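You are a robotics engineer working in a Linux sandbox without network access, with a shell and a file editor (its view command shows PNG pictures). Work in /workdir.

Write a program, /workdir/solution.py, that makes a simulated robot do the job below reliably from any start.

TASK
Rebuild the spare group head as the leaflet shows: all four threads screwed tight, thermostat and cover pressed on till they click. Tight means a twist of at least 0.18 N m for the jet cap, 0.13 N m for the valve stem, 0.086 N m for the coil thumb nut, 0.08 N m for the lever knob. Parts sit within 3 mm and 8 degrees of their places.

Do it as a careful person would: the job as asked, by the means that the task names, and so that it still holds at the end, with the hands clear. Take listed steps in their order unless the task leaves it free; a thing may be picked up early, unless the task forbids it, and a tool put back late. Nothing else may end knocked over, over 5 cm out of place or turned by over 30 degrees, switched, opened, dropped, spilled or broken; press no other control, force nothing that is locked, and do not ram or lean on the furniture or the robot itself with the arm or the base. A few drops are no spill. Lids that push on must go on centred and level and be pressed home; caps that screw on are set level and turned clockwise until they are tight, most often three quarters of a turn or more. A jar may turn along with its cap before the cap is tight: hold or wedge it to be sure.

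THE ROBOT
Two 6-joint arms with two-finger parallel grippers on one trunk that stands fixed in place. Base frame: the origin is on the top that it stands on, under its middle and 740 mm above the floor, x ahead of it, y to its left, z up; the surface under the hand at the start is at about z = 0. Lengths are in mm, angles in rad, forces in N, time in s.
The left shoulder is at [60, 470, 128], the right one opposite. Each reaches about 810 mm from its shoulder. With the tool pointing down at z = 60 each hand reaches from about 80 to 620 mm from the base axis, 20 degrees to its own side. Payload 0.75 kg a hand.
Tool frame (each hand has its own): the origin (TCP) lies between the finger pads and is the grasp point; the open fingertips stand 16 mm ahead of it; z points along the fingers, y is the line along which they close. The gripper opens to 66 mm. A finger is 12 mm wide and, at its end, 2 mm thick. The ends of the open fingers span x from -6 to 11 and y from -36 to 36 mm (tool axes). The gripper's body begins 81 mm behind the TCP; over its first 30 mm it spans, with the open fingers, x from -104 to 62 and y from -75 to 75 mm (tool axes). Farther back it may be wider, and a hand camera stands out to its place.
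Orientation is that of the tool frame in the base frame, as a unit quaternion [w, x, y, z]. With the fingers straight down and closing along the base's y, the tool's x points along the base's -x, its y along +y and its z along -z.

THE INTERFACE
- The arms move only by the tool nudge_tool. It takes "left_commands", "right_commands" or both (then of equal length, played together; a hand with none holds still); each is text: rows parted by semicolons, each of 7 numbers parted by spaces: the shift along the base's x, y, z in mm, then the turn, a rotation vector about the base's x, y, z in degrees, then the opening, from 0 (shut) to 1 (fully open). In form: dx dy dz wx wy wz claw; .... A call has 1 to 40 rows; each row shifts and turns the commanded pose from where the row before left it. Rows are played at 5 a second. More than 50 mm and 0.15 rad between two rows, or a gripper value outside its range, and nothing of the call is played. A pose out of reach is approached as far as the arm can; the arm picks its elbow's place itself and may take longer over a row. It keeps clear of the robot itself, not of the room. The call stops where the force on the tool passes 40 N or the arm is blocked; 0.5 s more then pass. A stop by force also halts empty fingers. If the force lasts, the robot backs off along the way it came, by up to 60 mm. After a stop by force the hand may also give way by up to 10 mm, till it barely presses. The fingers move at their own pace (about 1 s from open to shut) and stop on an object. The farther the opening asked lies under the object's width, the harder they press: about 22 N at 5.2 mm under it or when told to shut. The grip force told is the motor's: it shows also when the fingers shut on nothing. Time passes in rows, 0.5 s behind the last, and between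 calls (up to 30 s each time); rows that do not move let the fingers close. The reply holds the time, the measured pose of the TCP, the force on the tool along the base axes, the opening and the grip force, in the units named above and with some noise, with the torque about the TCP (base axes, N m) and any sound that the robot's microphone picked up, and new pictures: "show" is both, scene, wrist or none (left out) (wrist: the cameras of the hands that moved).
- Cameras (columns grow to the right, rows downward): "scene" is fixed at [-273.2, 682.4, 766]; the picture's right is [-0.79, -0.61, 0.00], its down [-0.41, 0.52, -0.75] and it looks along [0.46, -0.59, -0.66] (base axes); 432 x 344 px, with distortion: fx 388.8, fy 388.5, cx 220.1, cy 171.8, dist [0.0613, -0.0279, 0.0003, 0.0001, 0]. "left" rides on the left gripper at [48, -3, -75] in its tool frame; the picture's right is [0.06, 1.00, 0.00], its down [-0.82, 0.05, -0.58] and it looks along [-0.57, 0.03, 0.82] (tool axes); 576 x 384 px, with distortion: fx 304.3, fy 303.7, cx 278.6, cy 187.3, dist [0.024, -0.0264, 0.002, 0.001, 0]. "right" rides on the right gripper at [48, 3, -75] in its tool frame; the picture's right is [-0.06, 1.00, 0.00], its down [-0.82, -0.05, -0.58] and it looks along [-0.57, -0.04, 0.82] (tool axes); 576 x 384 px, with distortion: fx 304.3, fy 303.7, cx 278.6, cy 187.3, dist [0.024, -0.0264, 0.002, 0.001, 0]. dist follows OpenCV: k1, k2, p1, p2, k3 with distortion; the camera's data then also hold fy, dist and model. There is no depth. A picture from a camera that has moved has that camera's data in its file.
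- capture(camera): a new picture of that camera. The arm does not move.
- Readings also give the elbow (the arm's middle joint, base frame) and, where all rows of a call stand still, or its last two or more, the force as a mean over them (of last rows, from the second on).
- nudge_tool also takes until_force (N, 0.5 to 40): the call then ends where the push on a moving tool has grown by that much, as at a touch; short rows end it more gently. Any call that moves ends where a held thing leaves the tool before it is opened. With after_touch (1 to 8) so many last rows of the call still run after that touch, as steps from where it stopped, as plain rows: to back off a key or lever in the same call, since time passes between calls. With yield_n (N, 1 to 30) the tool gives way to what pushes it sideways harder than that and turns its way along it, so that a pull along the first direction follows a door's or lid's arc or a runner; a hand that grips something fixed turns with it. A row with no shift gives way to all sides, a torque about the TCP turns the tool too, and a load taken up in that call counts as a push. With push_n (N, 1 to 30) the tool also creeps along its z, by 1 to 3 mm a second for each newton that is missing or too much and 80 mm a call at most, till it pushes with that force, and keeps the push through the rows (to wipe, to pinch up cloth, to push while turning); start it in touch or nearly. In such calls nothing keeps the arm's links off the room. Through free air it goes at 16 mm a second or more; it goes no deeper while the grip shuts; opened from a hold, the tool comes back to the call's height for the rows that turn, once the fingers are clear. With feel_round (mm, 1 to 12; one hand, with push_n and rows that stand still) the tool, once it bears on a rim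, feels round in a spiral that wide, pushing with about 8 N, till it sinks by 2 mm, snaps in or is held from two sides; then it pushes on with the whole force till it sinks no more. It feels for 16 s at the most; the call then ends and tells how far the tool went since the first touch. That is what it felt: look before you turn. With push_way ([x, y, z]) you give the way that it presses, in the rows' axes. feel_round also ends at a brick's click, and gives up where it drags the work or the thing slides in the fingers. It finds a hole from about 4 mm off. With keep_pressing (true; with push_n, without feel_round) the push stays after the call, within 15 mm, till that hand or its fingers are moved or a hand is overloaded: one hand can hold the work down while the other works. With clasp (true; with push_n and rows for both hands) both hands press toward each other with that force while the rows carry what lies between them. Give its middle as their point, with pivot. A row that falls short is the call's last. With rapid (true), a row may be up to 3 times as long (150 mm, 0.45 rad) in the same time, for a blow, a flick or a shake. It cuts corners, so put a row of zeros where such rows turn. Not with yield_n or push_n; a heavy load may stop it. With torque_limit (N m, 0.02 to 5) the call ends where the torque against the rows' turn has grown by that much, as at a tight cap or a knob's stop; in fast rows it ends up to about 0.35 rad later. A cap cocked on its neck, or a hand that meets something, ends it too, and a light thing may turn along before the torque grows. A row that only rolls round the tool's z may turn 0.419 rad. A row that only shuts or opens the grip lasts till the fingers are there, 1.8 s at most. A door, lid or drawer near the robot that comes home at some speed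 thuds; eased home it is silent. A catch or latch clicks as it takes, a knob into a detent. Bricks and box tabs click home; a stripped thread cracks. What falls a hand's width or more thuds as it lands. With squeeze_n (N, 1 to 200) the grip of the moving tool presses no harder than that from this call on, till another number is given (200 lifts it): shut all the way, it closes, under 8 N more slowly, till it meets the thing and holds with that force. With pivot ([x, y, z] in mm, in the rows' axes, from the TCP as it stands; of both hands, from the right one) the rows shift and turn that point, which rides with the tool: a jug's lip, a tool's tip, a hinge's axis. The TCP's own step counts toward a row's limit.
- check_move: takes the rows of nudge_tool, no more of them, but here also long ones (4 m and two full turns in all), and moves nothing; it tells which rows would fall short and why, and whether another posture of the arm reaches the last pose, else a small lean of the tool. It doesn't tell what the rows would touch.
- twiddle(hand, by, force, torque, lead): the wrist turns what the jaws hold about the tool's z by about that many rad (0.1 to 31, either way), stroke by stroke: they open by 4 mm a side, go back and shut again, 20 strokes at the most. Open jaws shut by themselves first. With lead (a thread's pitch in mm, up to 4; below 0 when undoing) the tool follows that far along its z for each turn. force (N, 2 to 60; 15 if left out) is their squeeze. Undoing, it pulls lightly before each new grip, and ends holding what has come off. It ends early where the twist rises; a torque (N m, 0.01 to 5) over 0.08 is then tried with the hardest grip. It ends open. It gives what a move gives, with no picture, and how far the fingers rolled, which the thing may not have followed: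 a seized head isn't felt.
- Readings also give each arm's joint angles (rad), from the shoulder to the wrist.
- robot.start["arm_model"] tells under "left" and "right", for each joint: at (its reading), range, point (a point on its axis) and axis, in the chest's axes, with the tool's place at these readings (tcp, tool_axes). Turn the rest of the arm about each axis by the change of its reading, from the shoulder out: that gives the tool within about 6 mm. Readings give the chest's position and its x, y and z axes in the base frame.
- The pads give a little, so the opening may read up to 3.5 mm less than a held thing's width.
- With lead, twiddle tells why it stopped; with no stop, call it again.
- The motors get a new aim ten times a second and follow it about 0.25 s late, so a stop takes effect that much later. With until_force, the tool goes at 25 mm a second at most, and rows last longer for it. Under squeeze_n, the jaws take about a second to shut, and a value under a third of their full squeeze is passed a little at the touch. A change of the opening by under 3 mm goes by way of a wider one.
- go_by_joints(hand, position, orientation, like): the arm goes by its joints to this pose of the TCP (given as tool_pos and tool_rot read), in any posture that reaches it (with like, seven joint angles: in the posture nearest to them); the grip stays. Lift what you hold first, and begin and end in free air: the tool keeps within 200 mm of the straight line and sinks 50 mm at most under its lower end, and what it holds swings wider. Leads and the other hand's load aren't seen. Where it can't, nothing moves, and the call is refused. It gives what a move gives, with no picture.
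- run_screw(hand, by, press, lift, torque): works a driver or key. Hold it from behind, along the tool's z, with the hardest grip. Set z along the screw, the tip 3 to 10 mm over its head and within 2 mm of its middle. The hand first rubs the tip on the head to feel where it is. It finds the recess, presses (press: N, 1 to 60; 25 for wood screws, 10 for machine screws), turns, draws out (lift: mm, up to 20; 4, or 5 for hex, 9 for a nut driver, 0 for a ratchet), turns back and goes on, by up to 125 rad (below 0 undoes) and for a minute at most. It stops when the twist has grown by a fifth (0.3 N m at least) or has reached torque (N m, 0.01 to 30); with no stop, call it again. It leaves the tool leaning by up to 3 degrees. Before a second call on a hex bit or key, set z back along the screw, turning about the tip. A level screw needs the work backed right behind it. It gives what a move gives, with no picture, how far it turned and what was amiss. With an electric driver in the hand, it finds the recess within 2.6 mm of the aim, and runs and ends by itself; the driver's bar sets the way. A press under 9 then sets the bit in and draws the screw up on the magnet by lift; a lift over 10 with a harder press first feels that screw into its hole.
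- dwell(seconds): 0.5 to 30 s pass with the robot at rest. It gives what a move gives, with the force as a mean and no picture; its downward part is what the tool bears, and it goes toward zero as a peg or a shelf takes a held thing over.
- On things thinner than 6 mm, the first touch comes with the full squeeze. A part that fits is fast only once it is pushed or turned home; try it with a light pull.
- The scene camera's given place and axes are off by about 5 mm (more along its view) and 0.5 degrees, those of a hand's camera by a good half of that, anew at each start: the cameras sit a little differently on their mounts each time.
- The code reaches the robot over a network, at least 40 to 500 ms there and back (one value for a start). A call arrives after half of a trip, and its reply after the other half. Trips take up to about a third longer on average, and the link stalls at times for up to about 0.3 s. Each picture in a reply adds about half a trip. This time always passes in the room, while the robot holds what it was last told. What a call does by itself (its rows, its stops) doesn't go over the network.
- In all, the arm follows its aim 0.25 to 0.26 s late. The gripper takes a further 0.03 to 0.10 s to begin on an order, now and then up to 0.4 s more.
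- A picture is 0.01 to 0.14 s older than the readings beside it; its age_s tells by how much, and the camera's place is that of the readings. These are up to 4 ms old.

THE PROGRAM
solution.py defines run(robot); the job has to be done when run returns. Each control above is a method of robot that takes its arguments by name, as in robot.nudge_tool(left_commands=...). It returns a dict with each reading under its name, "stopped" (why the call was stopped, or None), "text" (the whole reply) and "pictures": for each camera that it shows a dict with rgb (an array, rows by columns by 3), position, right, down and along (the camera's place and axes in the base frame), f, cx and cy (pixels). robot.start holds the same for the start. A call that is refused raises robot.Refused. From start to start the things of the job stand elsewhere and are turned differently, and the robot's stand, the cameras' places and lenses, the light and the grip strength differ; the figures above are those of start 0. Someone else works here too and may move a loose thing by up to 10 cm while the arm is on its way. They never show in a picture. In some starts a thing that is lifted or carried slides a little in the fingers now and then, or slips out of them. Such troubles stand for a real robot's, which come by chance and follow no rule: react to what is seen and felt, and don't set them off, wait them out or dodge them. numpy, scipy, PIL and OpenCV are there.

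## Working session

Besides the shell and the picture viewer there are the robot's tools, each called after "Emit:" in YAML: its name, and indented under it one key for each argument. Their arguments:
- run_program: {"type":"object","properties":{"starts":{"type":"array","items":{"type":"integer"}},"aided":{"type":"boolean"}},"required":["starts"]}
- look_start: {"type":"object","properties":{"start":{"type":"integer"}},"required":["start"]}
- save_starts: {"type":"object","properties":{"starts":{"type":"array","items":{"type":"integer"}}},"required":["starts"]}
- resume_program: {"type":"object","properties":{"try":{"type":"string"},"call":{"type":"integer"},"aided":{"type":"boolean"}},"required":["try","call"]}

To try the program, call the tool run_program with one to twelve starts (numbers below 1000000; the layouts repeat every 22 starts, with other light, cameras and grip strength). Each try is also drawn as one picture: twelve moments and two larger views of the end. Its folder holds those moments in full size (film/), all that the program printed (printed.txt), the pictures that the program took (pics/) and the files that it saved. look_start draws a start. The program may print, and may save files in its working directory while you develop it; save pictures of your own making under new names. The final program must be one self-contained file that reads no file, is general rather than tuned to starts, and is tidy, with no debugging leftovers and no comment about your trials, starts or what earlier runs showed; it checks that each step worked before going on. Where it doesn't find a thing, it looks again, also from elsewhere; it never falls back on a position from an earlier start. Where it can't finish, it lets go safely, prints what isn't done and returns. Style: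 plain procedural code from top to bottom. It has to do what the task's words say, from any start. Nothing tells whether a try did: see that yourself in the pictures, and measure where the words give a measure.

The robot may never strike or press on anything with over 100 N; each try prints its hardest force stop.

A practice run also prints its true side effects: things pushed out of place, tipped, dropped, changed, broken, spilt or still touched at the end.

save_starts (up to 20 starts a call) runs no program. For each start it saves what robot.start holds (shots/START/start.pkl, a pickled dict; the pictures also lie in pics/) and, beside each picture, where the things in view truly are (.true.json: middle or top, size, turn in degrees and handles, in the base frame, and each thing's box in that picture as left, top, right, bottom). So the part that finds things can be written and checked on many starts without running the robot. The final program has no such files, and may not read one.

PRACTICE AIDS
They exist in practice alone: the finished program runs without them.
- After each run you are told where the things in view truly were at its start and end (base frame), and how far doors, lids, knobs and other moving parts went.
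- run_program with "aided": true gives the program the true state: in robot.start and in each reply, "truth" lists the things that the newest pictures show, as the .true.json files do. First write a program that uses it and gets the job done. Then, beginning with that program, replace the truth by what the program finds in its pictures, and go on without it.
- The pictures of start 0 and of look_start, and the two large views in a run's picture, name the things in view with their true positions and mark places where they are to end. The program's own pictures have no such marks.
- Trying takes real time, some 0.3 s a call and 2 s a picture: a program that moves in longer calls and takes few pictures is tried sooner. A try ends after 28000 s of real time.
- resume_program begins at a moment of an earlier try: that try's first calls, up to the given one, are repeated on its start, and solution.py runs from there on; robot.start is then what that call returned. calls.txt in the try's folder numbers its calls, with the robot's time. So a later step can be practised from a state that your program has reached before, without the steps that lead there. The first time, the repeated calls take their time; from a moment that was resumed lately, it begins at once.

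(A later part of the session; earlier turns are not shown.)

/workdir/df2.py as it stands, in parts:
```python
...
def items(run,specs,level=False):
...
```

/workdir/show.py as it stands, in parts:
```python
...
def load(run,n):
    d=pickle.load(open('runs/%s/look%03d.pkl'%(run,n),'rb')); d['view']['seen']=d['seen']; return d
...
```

Emit:
run_program:
  starts: [110,111,112,113,136,137,124,125,126,127,128,129]
  aided: true

```text
start 110: the program ran to its end; ended at 1177 s after 600 calls; force stops 0; side effects: none; picture: runs/029_start110/film.png
truly, at the start (base frame, mm): spare group head middle [143.0, 5.0, 50.0], turned -90.0 degrees; red seal middle [12.0, 239.0, 17.0], turned -90.0 degrees; red seal middle [12.0, 187.0, 17.0], turned -90.0 degrees; brass jet middle [12.0, 291.0, 19.0], turned -90.0 degrees; mesh strainer middle [12.0, 343.0, 16.0], turned -90.0 degrees; valve plunger middle [68.0, 291.0, 25.0], turned -90.0 degrees; valve spring middle [68.0, 239.0, 15.0], turned -90.0 degrees; heater cartridge middle [124.0, 343.0, 27.0], turned -90.0 degrees; heater cartridge middle [124.0, 291.0, 27.0], turned -90.0 degrees; temperature probe middle [124.0, 239.0, 28.0], turned -90.0 degrees; solenoid coil middle [190.0, 333.0, 24.0], turned -90.0 degrees; thick washer middle [190.0, 270.0, 17.0], turned -90.0 degrees; chrome jacket middle [220.0, -245.0, 48.0], turned -90.0 degrees; jet cap middle [68.0, 343.0, 23.0], turned -90.0 degrees; valve stem middle [68.0, 187.0, 38.0], turned -90.0 degrees; safety thermostat middle [124.0, 187.0, 18.0], turned -90.0 degrees
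truly, at the end (base frame, mm): spare group head middle [143.0, 5.0, 50.0], turned -90.0 degrees; chrome jacket middle [144.0, 25.0, 90.0], turned -93.0 degrees; group cover middle [143.0, 24.0, 135.0], turned -91.0 degrees; lever knob middle [142.0, -78.0, 107.0], turned -106.0 degrees; group head parts board middle [139.0, 276.0, 11.0], turned -91.0 degrees; group head fittings board middle [140.0, -245.0, 4.0], turned -90.0 degrees; group head leaflet middle [421.0, 4.0, 133.0], turned -89.0 degrees; green t-shirt middle [253.0, 633.0, 44.0]
valve seal: the valve seal does not show in its place
valve seal: it slipped out of the fingers
The group head is rebuilt.

start 111: the program ran to its end; ended at 1103 s after 613 calls; force stops 0; side effects: none; picture: runs/029_start111/film.png
truly, at the start (base frame, mm): spare group head middle [147.0, 15.0, 50.0], turned -81.0 degrees; red seal middle [12.0, 239.0, 17.0], turned -90.0 degrees; red seal middle [12.0, 187.0, 17.0], turned -90.0 degrees; brass jet middle [12.0, 291.0, 19.0], turned -90.0 degrees; mesh strainer middle [12.0, 343.0, 16.0], turned -90.0 degrees; valve plunger middle [68.0, 291.0, 25.0], turned -90.0 degrees; valve spring middle [68.0, 239.0, 15.0], turned -90.0 degrees; heater cartridge middle [124.0, 343.0, 27.0], turned -90.0 degrees; heater cartridge middle [124.0, 291.0, 27.0], turned -90.0 degrees; temperature probe middle [124.0, 239.0, 28.0], turned -90.0 degrees; solenoid coil middle [190.0, 333.0, 24.0], turned -90.0 degrees; thick washer middle [190.0, 270.0, 17.0], turned -90.0 degrees; chrome jacket middle [215.0, -245.0, 48.0], turned -94.0 degrees; jet cap middle [68.0, 343.0, 23.0], turned -90.0 degrees; valve stem middle [68.0, 187.0, 38.0], turned -90.0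 degrees; safety thermostat middle [124.0, 187.0, 18.0], turned -90.0 degrees
truly, at the end (base frame, mm): spare group head middle [147.0, 15.0, 50.0], turned -81.0 degrees; chrome jacket middle [144.0, 33.0, 90.0], turned -88.0 degrees; group cover middle [144.0, 34.0, 135.0], turned -85.0 degrees; lever knob middle [160.0, -67.0, 107.0], turned -94.0 degrees; group head parts board middle [139.0, 270.0, 11.0], turned -91.0 degrees; group head fittings board middle [135.0, -239.0, 4.0], turned -94.0 degrees; group head leaflet middle [432.0, 43.0, 133.0], turned -89.0 degrees; green t-shirt middle [253.0, 633.0, 44.0]
The group head is rebuilt.

start 112: the program ran to its end; ended at 1041 s after 562 calls; force stops 0; side effects: none; picture: runs/029_start112/film.png
truly, at the start (base frame, mm): spare group head middle [175.0, 12.0, 50.0], turned -85.0 degrees; red seal middle [12.0, 239.0, 17.0], turned -90.0 degrees; red seal middle [12.0, 187.0, 17.0], turned -90.0 degrees; brass jet middle [12.0, 291.0, 19.0], turned -90.0 degrees; mesh strainer middle [12.0, 343.0, 16.0], turned -90.0 degrees; valve plunger middle [68.0, 291.0, 25.0], turned -90.0 degrees; valve spring middle [68.0, 239.0, 15.0], turned -90.0 degrees; heater cartridge middle [124.0, 343.0, 27.0], turned -90.0 degrees; heater cartridge middle [124.0, 291.0, 27.0], turned -90.0 degrees; temperature probe middle [124.0, 239.0, 28.0], turned -90.0 degrees; solenoid coil middle [190.0, 333.0, 24.0], turned -90.0 degrees; thick washer middle [190.0, 270.0, 17.0], turned -90.0 degrees; chrome jacket middle [217.0, -240.0, 48.0], turned -91.0 degrees; jet cap middle [68.0, 343.0, 23.0], turned -90.0 degrees; valve stem middle [68.0, 187.0, 38.0], turned -90.0 degrees; safety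 thermostat middle [124.0, 187.0, 18.0], turned -90.0 degrees
truly, at the end (base frame, mm): spare group head middle [175.0, 12.0, 50.0], turned -85.0 degrees; chrome jacket middle [173.0, 32.0, 90.0], turned -88.0 degrees; group cover middle [173.0, 31.0, 135.0], turned -85.0 degrees; lever knob middle [182.0, -70.0, 107.0], turned -100.0 degrees; group head parts board middle [139.0, 271.0, 11.0], turned -91.0 degrees; group head fittings board middle [137.0, -239.0, 4.0], turned -91.0 degrees; group head leaflet middle [443.0, -23.0, 133.0], turned -93.0 degrees; green t-shirt middle [253.0, 633.0, 44.0]
The group head is rebuilt.

start 113: the program ran to its end; ended at 1539 s after 691 calls; force stops 0; side effects: none; picture: runs/029_start113/film.png
truly, at the start (base frame, mm): spare group head middle [155.0, 22.0, 50.0], turned -88.0 degrees; red seal middle [12.0, 239.0, 17.0], turned -90.0 degrees; red seal middle [12.0, 187.0, 17.0], turned -90.0 degrees; brass jet middle [12.0, 291.0, 19.0], turned -90.0 degrees; mesh strainer middle [12.0, 343.0, 16.0], turned -90.0 degrees; valve plunger middle [68.0, 291.0, 25.0], turned -90.0 degrees; heater cartridge middle [124.0, 343.0, 27.0], turned -90.0 degrees; heater cartridge middle [124.0, 291.0, 27.0], turned -90.0 degrees; temperature probe middle [124.0, 239.0, 28.0], turned -90.0 degrees; solenoid coil middle [190.0, 333.0, 24.0], turned -90.0 degrees; thick washer middle [190.0, 270.0, 17.0], turned -90.0 degrees; chrome jacket middle [220.0, -245.0, 48.0], turned -90.0 degrees; jet cap middle [68.0, 343.0, 23.0], turned -90.0 degrees; valve stem middle [68.0, 187.0, 38.0], turned -90.0 degrees; safety thermostat middle [124.0, 187.0, 18.0], turned -90.0 degrees; coil thumb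 nut middle [190.0, 210.0, 14.0], turned -90.0 degrees
truly, at the end (base frame, mm): spare group head middle [155.0, 22.0, 50.0], turned -88.0 degrees; chrome jacket middle [154.0, 40.0, 90.0], turned -87.0 degrees; group cover middle [155.0, 40.0, 135.0], turned -87.0 degrees; lever knob middle [159.0, -61.0, 107.0], turned -87.0 degrees; group head parts board middle [141.0, 272.0, 11.0], turned -92.0 degrees; group head fittings board middle [140.0, -245.0, 4.0], turned -90.0 degrees; group head leaflet middle [429.0, -43.0, 133.0], turned -94.0 degrees; green t-shirt middle [253.0, 633.0, 44.0]
plunger: it slipped out of the fingers
The group head is rebuilt.

start 136: the program ran to its end; ended at 1315 s after 596 calls; force stops 0; side effects: none; picture: runs/029_start136/film.png
truly, at the start (base frame, mm): spare group head middle [160.0, -15.0, 50.0], turned -88.0 degrees; red seal middle [12.0, 239.0, 17.0], turned -90.0 degrees; red seal middle [12.0, 187.0, 17.0], turned -90.0 degrees; mesh strainer middle [12.0, 343.0, 16.0], turned -90.0 degrees; valve plunger middle [68.0, 291.0, 25.0], turned -90.0 degrees; heater cartridge middle [124.0, 343.0, 27.0], turned -90.0 degrees; heater cartridge middle [124.0, 291.0, 27.0], turned -90.0 degrees; chrome jacket middle [224.0, -247.0, 48.0], turned -91.0 degrees; jet cap middle [68.0, 343.0, 23.0], turned -90.0 degrees; valve stem middle [68.0, 187.0, 38.0], turned -90.0 degrees; coil thumb nut middle [190.0, 210.0, 14.0], turned -90.0 degrees; group cover middle [67.0, -230.0, 25.0], turned -91.0 degrees; lever knob middle [260.0, 210.0, 27.0], turned -90.0 degrees; group head parts board middle [140.0, 265.0, 11.0], turned -90.0 degrees; group head fittings board middle [144.0,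 -246.0, 4.0], turned -91.0 degrees; green t-shirt middle [253.0, 633.0, 44.0]
truly, at the end (base frame, mm): spare group head middle [160.0, -15.0, 50.0], turned -88.0 degrees; chrome jacket middle [159.0, 4.0, 90.0], turned -92.0 degrees; group cover middle [159.0, 4.0, 135.0], turned -91.0 degrees; lever knob middle [163.0, -98.0, 107.0], turned 167.0 degrees; group head parts board middle [139.0, 271.0, 11.0], turned -91.0 degrees; group head fittings board middle [144.0, -246.0, 4.0], turned -91.0 degrees; green t-shirt middle [253.0, 633.0, 44.0]; group head leaflet middle [447.0, 13.0, 133.0], turned -96.0 degrees
The group head is rebuilt.

start 137: the program ran to its end; ended at 1048 s after 590 calls; force stops 0; side effects: none; picture: runs/029_start137/film.png
truly, at the start (base frame, mm): spare group head middle [167.0, -7.0, 50.0], turned -101.0 degrees; red seal middle [9.0, 246.0, 17.0], turned -91.0 degrees; red seal middle [8.0, 194.0, 17.0], turned -91.0 degrees; brass jet middle [10.0, 298.0, 19.0], turned -91.0 degrees; mesh strainer middle [11.0, 350.0, 16.0], turned -91.0 degrees; valve plunger middle [66.0, 296.0, 25.0], turned -91.0 degrees; heater cartridge middle [123.0, 347.0, 27.0], turned -91.0 degrees; heater cartridge middle [122.0, 295.0, 27.0], turned -91.0 degrees; temperature probe middle [121.0, 243.0, 28.0], turned -91.0 degrees; solenoid coil middle [189.0, 336.0, 24.0], turned -91.0 degrees; thick washer middle [188.0, 273.0, 17.0], turned -91.0 degrees; chrome jacket middle [233.0, -248.0, 48.0], turned -90.0 degrees; jet cap middle [67.0, 348.0, 23.0], turned -91.0 degrees; valve stem middle [64.0, 192.0, 38.0], turned -91.0 degrees; safety thermostat middle [120.0, 191.0, 18.0], turned -91.0 degrees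; coil thumb nut middle [186.0, 213.0, 14.0], turned -91.0 degrees
truly, at the end (base frame, mm): spare group head middle [167.0, -7.0, 50.0], turned -101.0 degrees; chrome jacket middle [170.0, 12.0, 90.0], turned -103.0 degrees; group cover middle [171.0, 12.0, 135.0], turned -100.0 degrees; lever knob middle [151.0, -88.0, 107.0], turned 169.0 degrees; group head fittings board middle [153.0, -249.0, 4.0], turned -90.0 degrees; group head parts board middle [137.0, 272.0, 11.0], turned -92.0 degrees; group head leaflet middle [444.0, -15.0, 133.0], turned -89.0 degrees; green t-shirt middle [253.0, 633.0, 44.0]
The group head is rebuilt.

start 124: the program ran to its end; ended at 1270 s after 646 calls; force stops 0; side effects: none; picture: runs/029_start124/film.png
truly, at the start (base frame, mm): spare group head middle [167.0, -13.0, 50.0], turned -82.0 degrees; red seal middle [12.0, 239.0, 17.0], turned -90.0 degrees; red seal middle [12.0, 187.0, 17.0], turned -90.0 degrees; brass jet middle [12.0, 291.0, 19.0], turned -90.0 degrees; mesh strainer middle [12.0, 343.0, 16.0], turned -90.0 degrees; valve plunger middle [68.0, 291.0, 25.0], turned -90.0 degrees; valve spring middle [68.0, 239.0, 15.0], turned -90.0 degrees; heater cartridge middle [124.0, 343.0, 27.0], turned -90.0 degrees; heater cartridge middle [124.0, 291.0, 27.0], turned -90.0 degrees; temperature probe middle [124.0, 239.0, 28.0], turned -90.0 degrees; solenoid coil middle [190.0, 333.0, 24.0], turned -90.0 degrees; thick washer middle [190.0, 270.0, 17.0], turned -90.0 degrees; chrome jacket middle [224.0, -258.0, 48.0], turned -93.0 degrees; jet cap middle [68.0, 343.0, 23.0], turned -90.0 degrees; valve stem middle [68.0, 187.0, 38.0], turned -90.0 degrees; safety thermostat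 middle [124.0, 187.0, 18.0], turned -90.0 degrees
truly, at the end (base frame, mm): spare group head middle [167.0, -13.0, 50.0], turned -82.0 degrees; chrome jacket middle [164.0, 6.0, 90.0], turned -88.0 degrees; group cover middle [164.0, 6.0, 135.0], turned -85.0 degrees; lever knob middle [179.0, -95.0, 107.0], turned -74.0 degrees; group head parts board middle [136.0, 275.0, 11.0], turned -91.0 degrees; group head fittings board middle [144.0, -254.0, 4.0], turned -93.0 degrees; group head leaflet middle [435.0, 28.0, 133.0], turned -92.0 degrees; green t-shirt middle [253.0, 633.0, 44.0]
The group head is rebuilt.

start 125: the program ran to its end; ended at 1178 s after 597 calls; force stops 0; side effects: none; picture: runs/029_start125/film.png
truly, at the start (base frame, mm): spare group head middle [165.0, 11.0, 50.0], turned -84.0 degrees; red seal middle [12.0, 239.0, 17.0], turned -90.0 degrees; red seal middle [12.0, 187.0, 17.0], turned -90.0 degrees; brass jet middle [12.0, 291.0, 19.0], turned -90.0 degrees; mesh strainer middle [12.0, 343.0, 16.0], turned -90.0 degrees; valve plunger middle [68.0, 291.0, 25.0], turned -90.0 degrees; valve spring middle [68.0, 239.0, 15.0], turned -90.0 degrees; heater cartridge middle [124.0, 343.0, 27.0], turned -90.0 degrees; heater cartridge middle [124.0, 291.0, 27.0], turned -90.0 degrees; temperature probe middle [124.0, 239.0, 28.0], turned -90.0 degrees; solenoid coil middle [190.0, 333.0, 24.0], turned -90.0 degrees; thick washer middle [190.0, 270.0, 17.0], turned -90.0 degrees; chrome jacket middle [220.0, -252.0, 48.0], turned -92.0 degrees; jet cap middle [68.0, 343.0, 23.0], turned -90.0 degrees; valve stem middle [68.0, 187.0, 38.0], turned -90.0 degrees; safety thermostat middle [124.0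, 187.0, 18.0], turned -90.0 degrees
truly, at the end (base frame, mm): spare group head middle [165.0, 11.0, 50.0], turned -84.0 degrees; chrome jacket middle [163.0, 30.0, 90.0], turned -90.0 degrees; group cover middle [163.0, 30.0, 135.0], turned -85.0 degrees; lever knob middle [174.0, -72.0, 107.0], turned -100.0 degrees; group head parts board middle [135.0, 273.0, 11.0], turned -91.0 degrees; group head fittings board middle [140.0, -250.0, 4.0], turned -92.0 degrees; group head leaflet middle [446.0, -35.0, 133.0], turned -94.0 degrees; green t-shirt middle [253.0, 633.0, 44.0]
washer: it slipped out of the fingers
The group head is rebuilt.

start 126: the program ran to its end; ended at 1108 s after 619 calls; force stops 0; side effects: none; picture: runs/029_start126/film.png
truly, at the start (base frame, mm): spare group head middle [169.0, 29.0, 50.0], turned -85.0 degrees; red seal middle [12.0, 239.0, 17.0], turned -90.0 degrees; red seal middle [12.0, 187.0, 17.0], turned -90.0 degrees; brass jet middle [12.0, 291.0, 19.0], turned -90.0 degrees; mesh strainer middle [12.0, 343.0, 16.0], turned -90.0 degrees; valve plunger middle [68.0, 291.0, 25.0], turned -90.0 degrees; heater cartridge middle [124.0, 343.0, 27.0], turned -90.0 degrees; heater cartridge middle [124.0, 291.0, 27.0], turned -90.0 degrees; temperature probe middle [124.0, 239.0, 28.0], turned -90.0 degrees; solenoid coil middle [190.0, 333.0, 24.0], turned -90.0 degrees; thick washer middle [190.0, 270.0, 17.0], turned -90.0 degrees; chrome jacket middle [221.0, -249.0, 48.0], turned -90.0 degrees; jet cap middle [68.0, 343.0, 23.0], turned -90.0 degrees; valve stem middle [68.0, 187.0, 38.0], turned -90.0 degrees; safety thermostat middle [124.0, 187.0, 18.0], turned -90.0 degrees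; coil thumb nut middle [190.0, 210.0, 14.0], turned -90.0 degrees
truly, at the end (base frame, mm): spare group head middle [169.0, 29.0, 50.0], turned -85.0 degrees; chrome jacket middle [167.0, 48.0, 90.0], turned -87.0 degrees; group cover middle [167.0, 48.0, 135.0], turned -85.0 degrees; lever knob middle [176.0, -54.0, 107.0], turned -85.0 degrees; group head fittings board middle [141.0, -249.0, 4.0], turned -90.0 degrees; group head parts board middle [141.0, 270.0, 11.0], turned -91.0 degrees; group head leaflet middle [428.0, 57.0, 133.0], turned -93.0 degrees; green t-shirt middle [253.0, 633.0, 44.0]
valve seal: it slipped out of the fingers
The group head is rebuilt.

start 127: the program ran to its end; ended at 1115 s after 629 calls; force stops 0; side effects: none; picture: runs/029_start127/film.png
truly, at the start (base frame, mm): spare group head middle [161.0, 31.0, 50.0], turned -89.0 degrees; red seal middle [15.0, 237.0, 17.0], turned -91.0 degrees; red seal middle [15.0, 185.0, 17.0], turned -91.0 degrees; brass jet middle [16.0, 289.0, 19.0], turned -91.0 degrees; mesh strainer middle [17.0, 341.0, 16.0], turned -91.0 degrees; valve plunger middle [72.0, 289.0, 25.0], turned -91.0 degrees; valve spring middle [71.0, 237.0, 15.0], turned -91.0 degrees; heater cartridge middle [129.0, 340.0, 27.0], turned -91.0 degrees; heater cartridge middle [128.0, 288.0, 27.0], turned -91.0 degrees; temperature probe middle [127.0, 236.0, 28.0], turned -91.0 degrees; solenoid coil middle [195.0, 329.0, 24.0], turned -91.0 degrees; thick washer middle [194.0, 266.0, 17.0], turned -91.0 degrees; chrome jacket middle [226.0, -255.0, 48.0], turned -93.0 degrees; jet cap middle [73.0, 341.0, 23.0], turned -91.0 degrees; valve stem middle [71.0, 185.0, 38.0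], turned -91.0 degrees; safety thermostat middle [127.0, 184.0, 18.0], turned -91.0 degrees
truly, at the end (base frame, mm): spare group head middle [161.0, 31.0, 50.0], turned -89.0 degrees; chrome jacket middle [160.0, 51.0, 90.0], turned -97.0 degrees; group cover middle [161.0, 50.0, 135.0], turned -94.0 degrees; lever knob middle [163.0, -52.0, 107.0], turned -86.0 degrees; group head parts board middle [142.0, 266.0, 11.0], turned -91.0 degrees; group head fittings board middle [146.0, -250.0, 4.0], turned -93.0 degrees; green t-shirt middle [253.0, 633.0, 44.0]; group head leaflet middle [445.0, -12.0, 133.0], turned -90.0 degrees
strainer: the strainer is not where it was
The group head is rebuilt.

start 128: the program ran to its end; ended at 1106 s after 613 calls; force stops 0; side effects: none; picture: runs/029_start128/film.png
truly, at the start (base frame, mm): spare group head middle [166.0, 16.0, 50.0], turned -97.0 degrees; red seal middle [12.0, 239.0, 17.0], turned -90.0 degrees; red seal middle [12.0, 187.0, 17.0], turned -90.0 degrees; brass jet middle [12.0, 291.0, 19.0], turned -90.0 degrees; mesh strainer middle [12.0, 343.0, 16.0], turned -90.0 degrees; valve plunger middle [68.0, 291.0, 25.0], turned -90.0 degrees; valve spring middle [68.0, 239.0, 15.0], turned -90.0 degrees; heater cartridge middle [124.0, 343.0, 27.0], turned -90.0 degrees; heater cartridge middle [124.0, 291.0, 27.0], turned -90.0 degrees; temperature probe middle [124.0, 239.0, 28.0], turned -90.0 degrees; solenoid coil middle [190.0, 333.0, 24.0], turned -90.0 degrees; thick washer middle [190.0, 270.0, 17.0], turned -90.0 degrees; chrome jacket middle [212.0, -247.0, 48.0], turned -91.0 degrees; jet cap middle [68.0, 343.0, 23.0], turned -90.0 degrees; valve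 stem middle [68.0, 187.0, 38.0], turned -90.0 degrees; safety thermostat middle [124.0, 187.0, 18.0], turned -90.0 degrees
truly, at the end (base frame, mm): spare group head middle [166.0, 16.0, 50.0], turned -97.0 degrees; chrome jacket middle [169.0, 34.0, 90.0], turned -101.0 degrees; group cover middle [168.0, 34.0, 135.0], turned -99.0 degrees; lever knob middle [155.0, -67.0, 107.0], turned -97.0 degrees; group head parts board middle [140.0, 269.0, 11.0], turned -91.0 degrees; group head fittings board middle [132.0, -246.0, 4.0], turned -91.0 degrees; group head leaflet middle [439.0, -28.0, 133.0], turned -85.0 degrees; green t-shirt middle [253.0, 633.0, 44.0]
The group head is rebuilt.

start 129: the program ran to its end; ended at 1174 s after 646 calls; force stops 0; side effects: none; picture: runs/029_start129/film.png
truly, at the start (base frame, mm): spare group head middle [165.0, 8.0, 50.0], turned -97.0 degrees; red seal middle [12.0, 239.0, 17.0], turned -90.0 degrees; red seal middle [12.0, 187.0, 17.0], turned -90.0 degrees; brass jet middle [12.0, 291.0, 19.0], turned -90.0 degrees; mesh strainer middle [12.0, 343.0, 16.0], turned -90.0 degrees; valve plunger middle [68.0, 291.0, 25.0], turned -90.0 degrees; valve spring middle [68.0, 239.0, 15.0], turned -90.0 degrees; heater cartridge middle [124.0, 343.0, 27.0], turned -90.0 degrees; heater cartridge middle [124.0, 291.0, 27.0], turned -90.0 degrees; temperature probe middle [124.0, 239.0, 28.0], turned -90.0 degrees; solenoid coil middle [190.0, 333.0, 24.0], turned -90.0 degrees; thick washer middle [190.0, 270.0, 17.0], turned -90.0 degrees; chrome jacket middle [219.0, -252.0, 48.0], turned -94.0 degrees; jet cap middle [68.0, 343.0, 23.0], turned -90.0 degrees; valve stem middle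 [68.0, 187.0, 38.0], turned -90.0 degrees; safety thermostat middle [124.0, 187.0, 18.0], turned -90.0 degrees
truly, at the end (base frame, mm): spare group head middle [165.0, 8.0, 50.0], turned -97.0 degrees; chrome jacket middle [168.0, 27.0, 90.0], turned -105.0 degrees; group cover middle [167.0, 27.0, 135.0], turned -101.0 degrees; lever knob middle [154.0, -74.0, 107.0], turned -113.0 degrees; group head parts board middle [139.0, 277.0, 11.0], turned -91.0 degrees; group head fittings board middle [139.0, -247.0, 4.0], turned -94.0 degrees; group head leaflet middle [430.0, 10.0, 133.0], turned -93.0 degrees
The group head is rebuilt.
```

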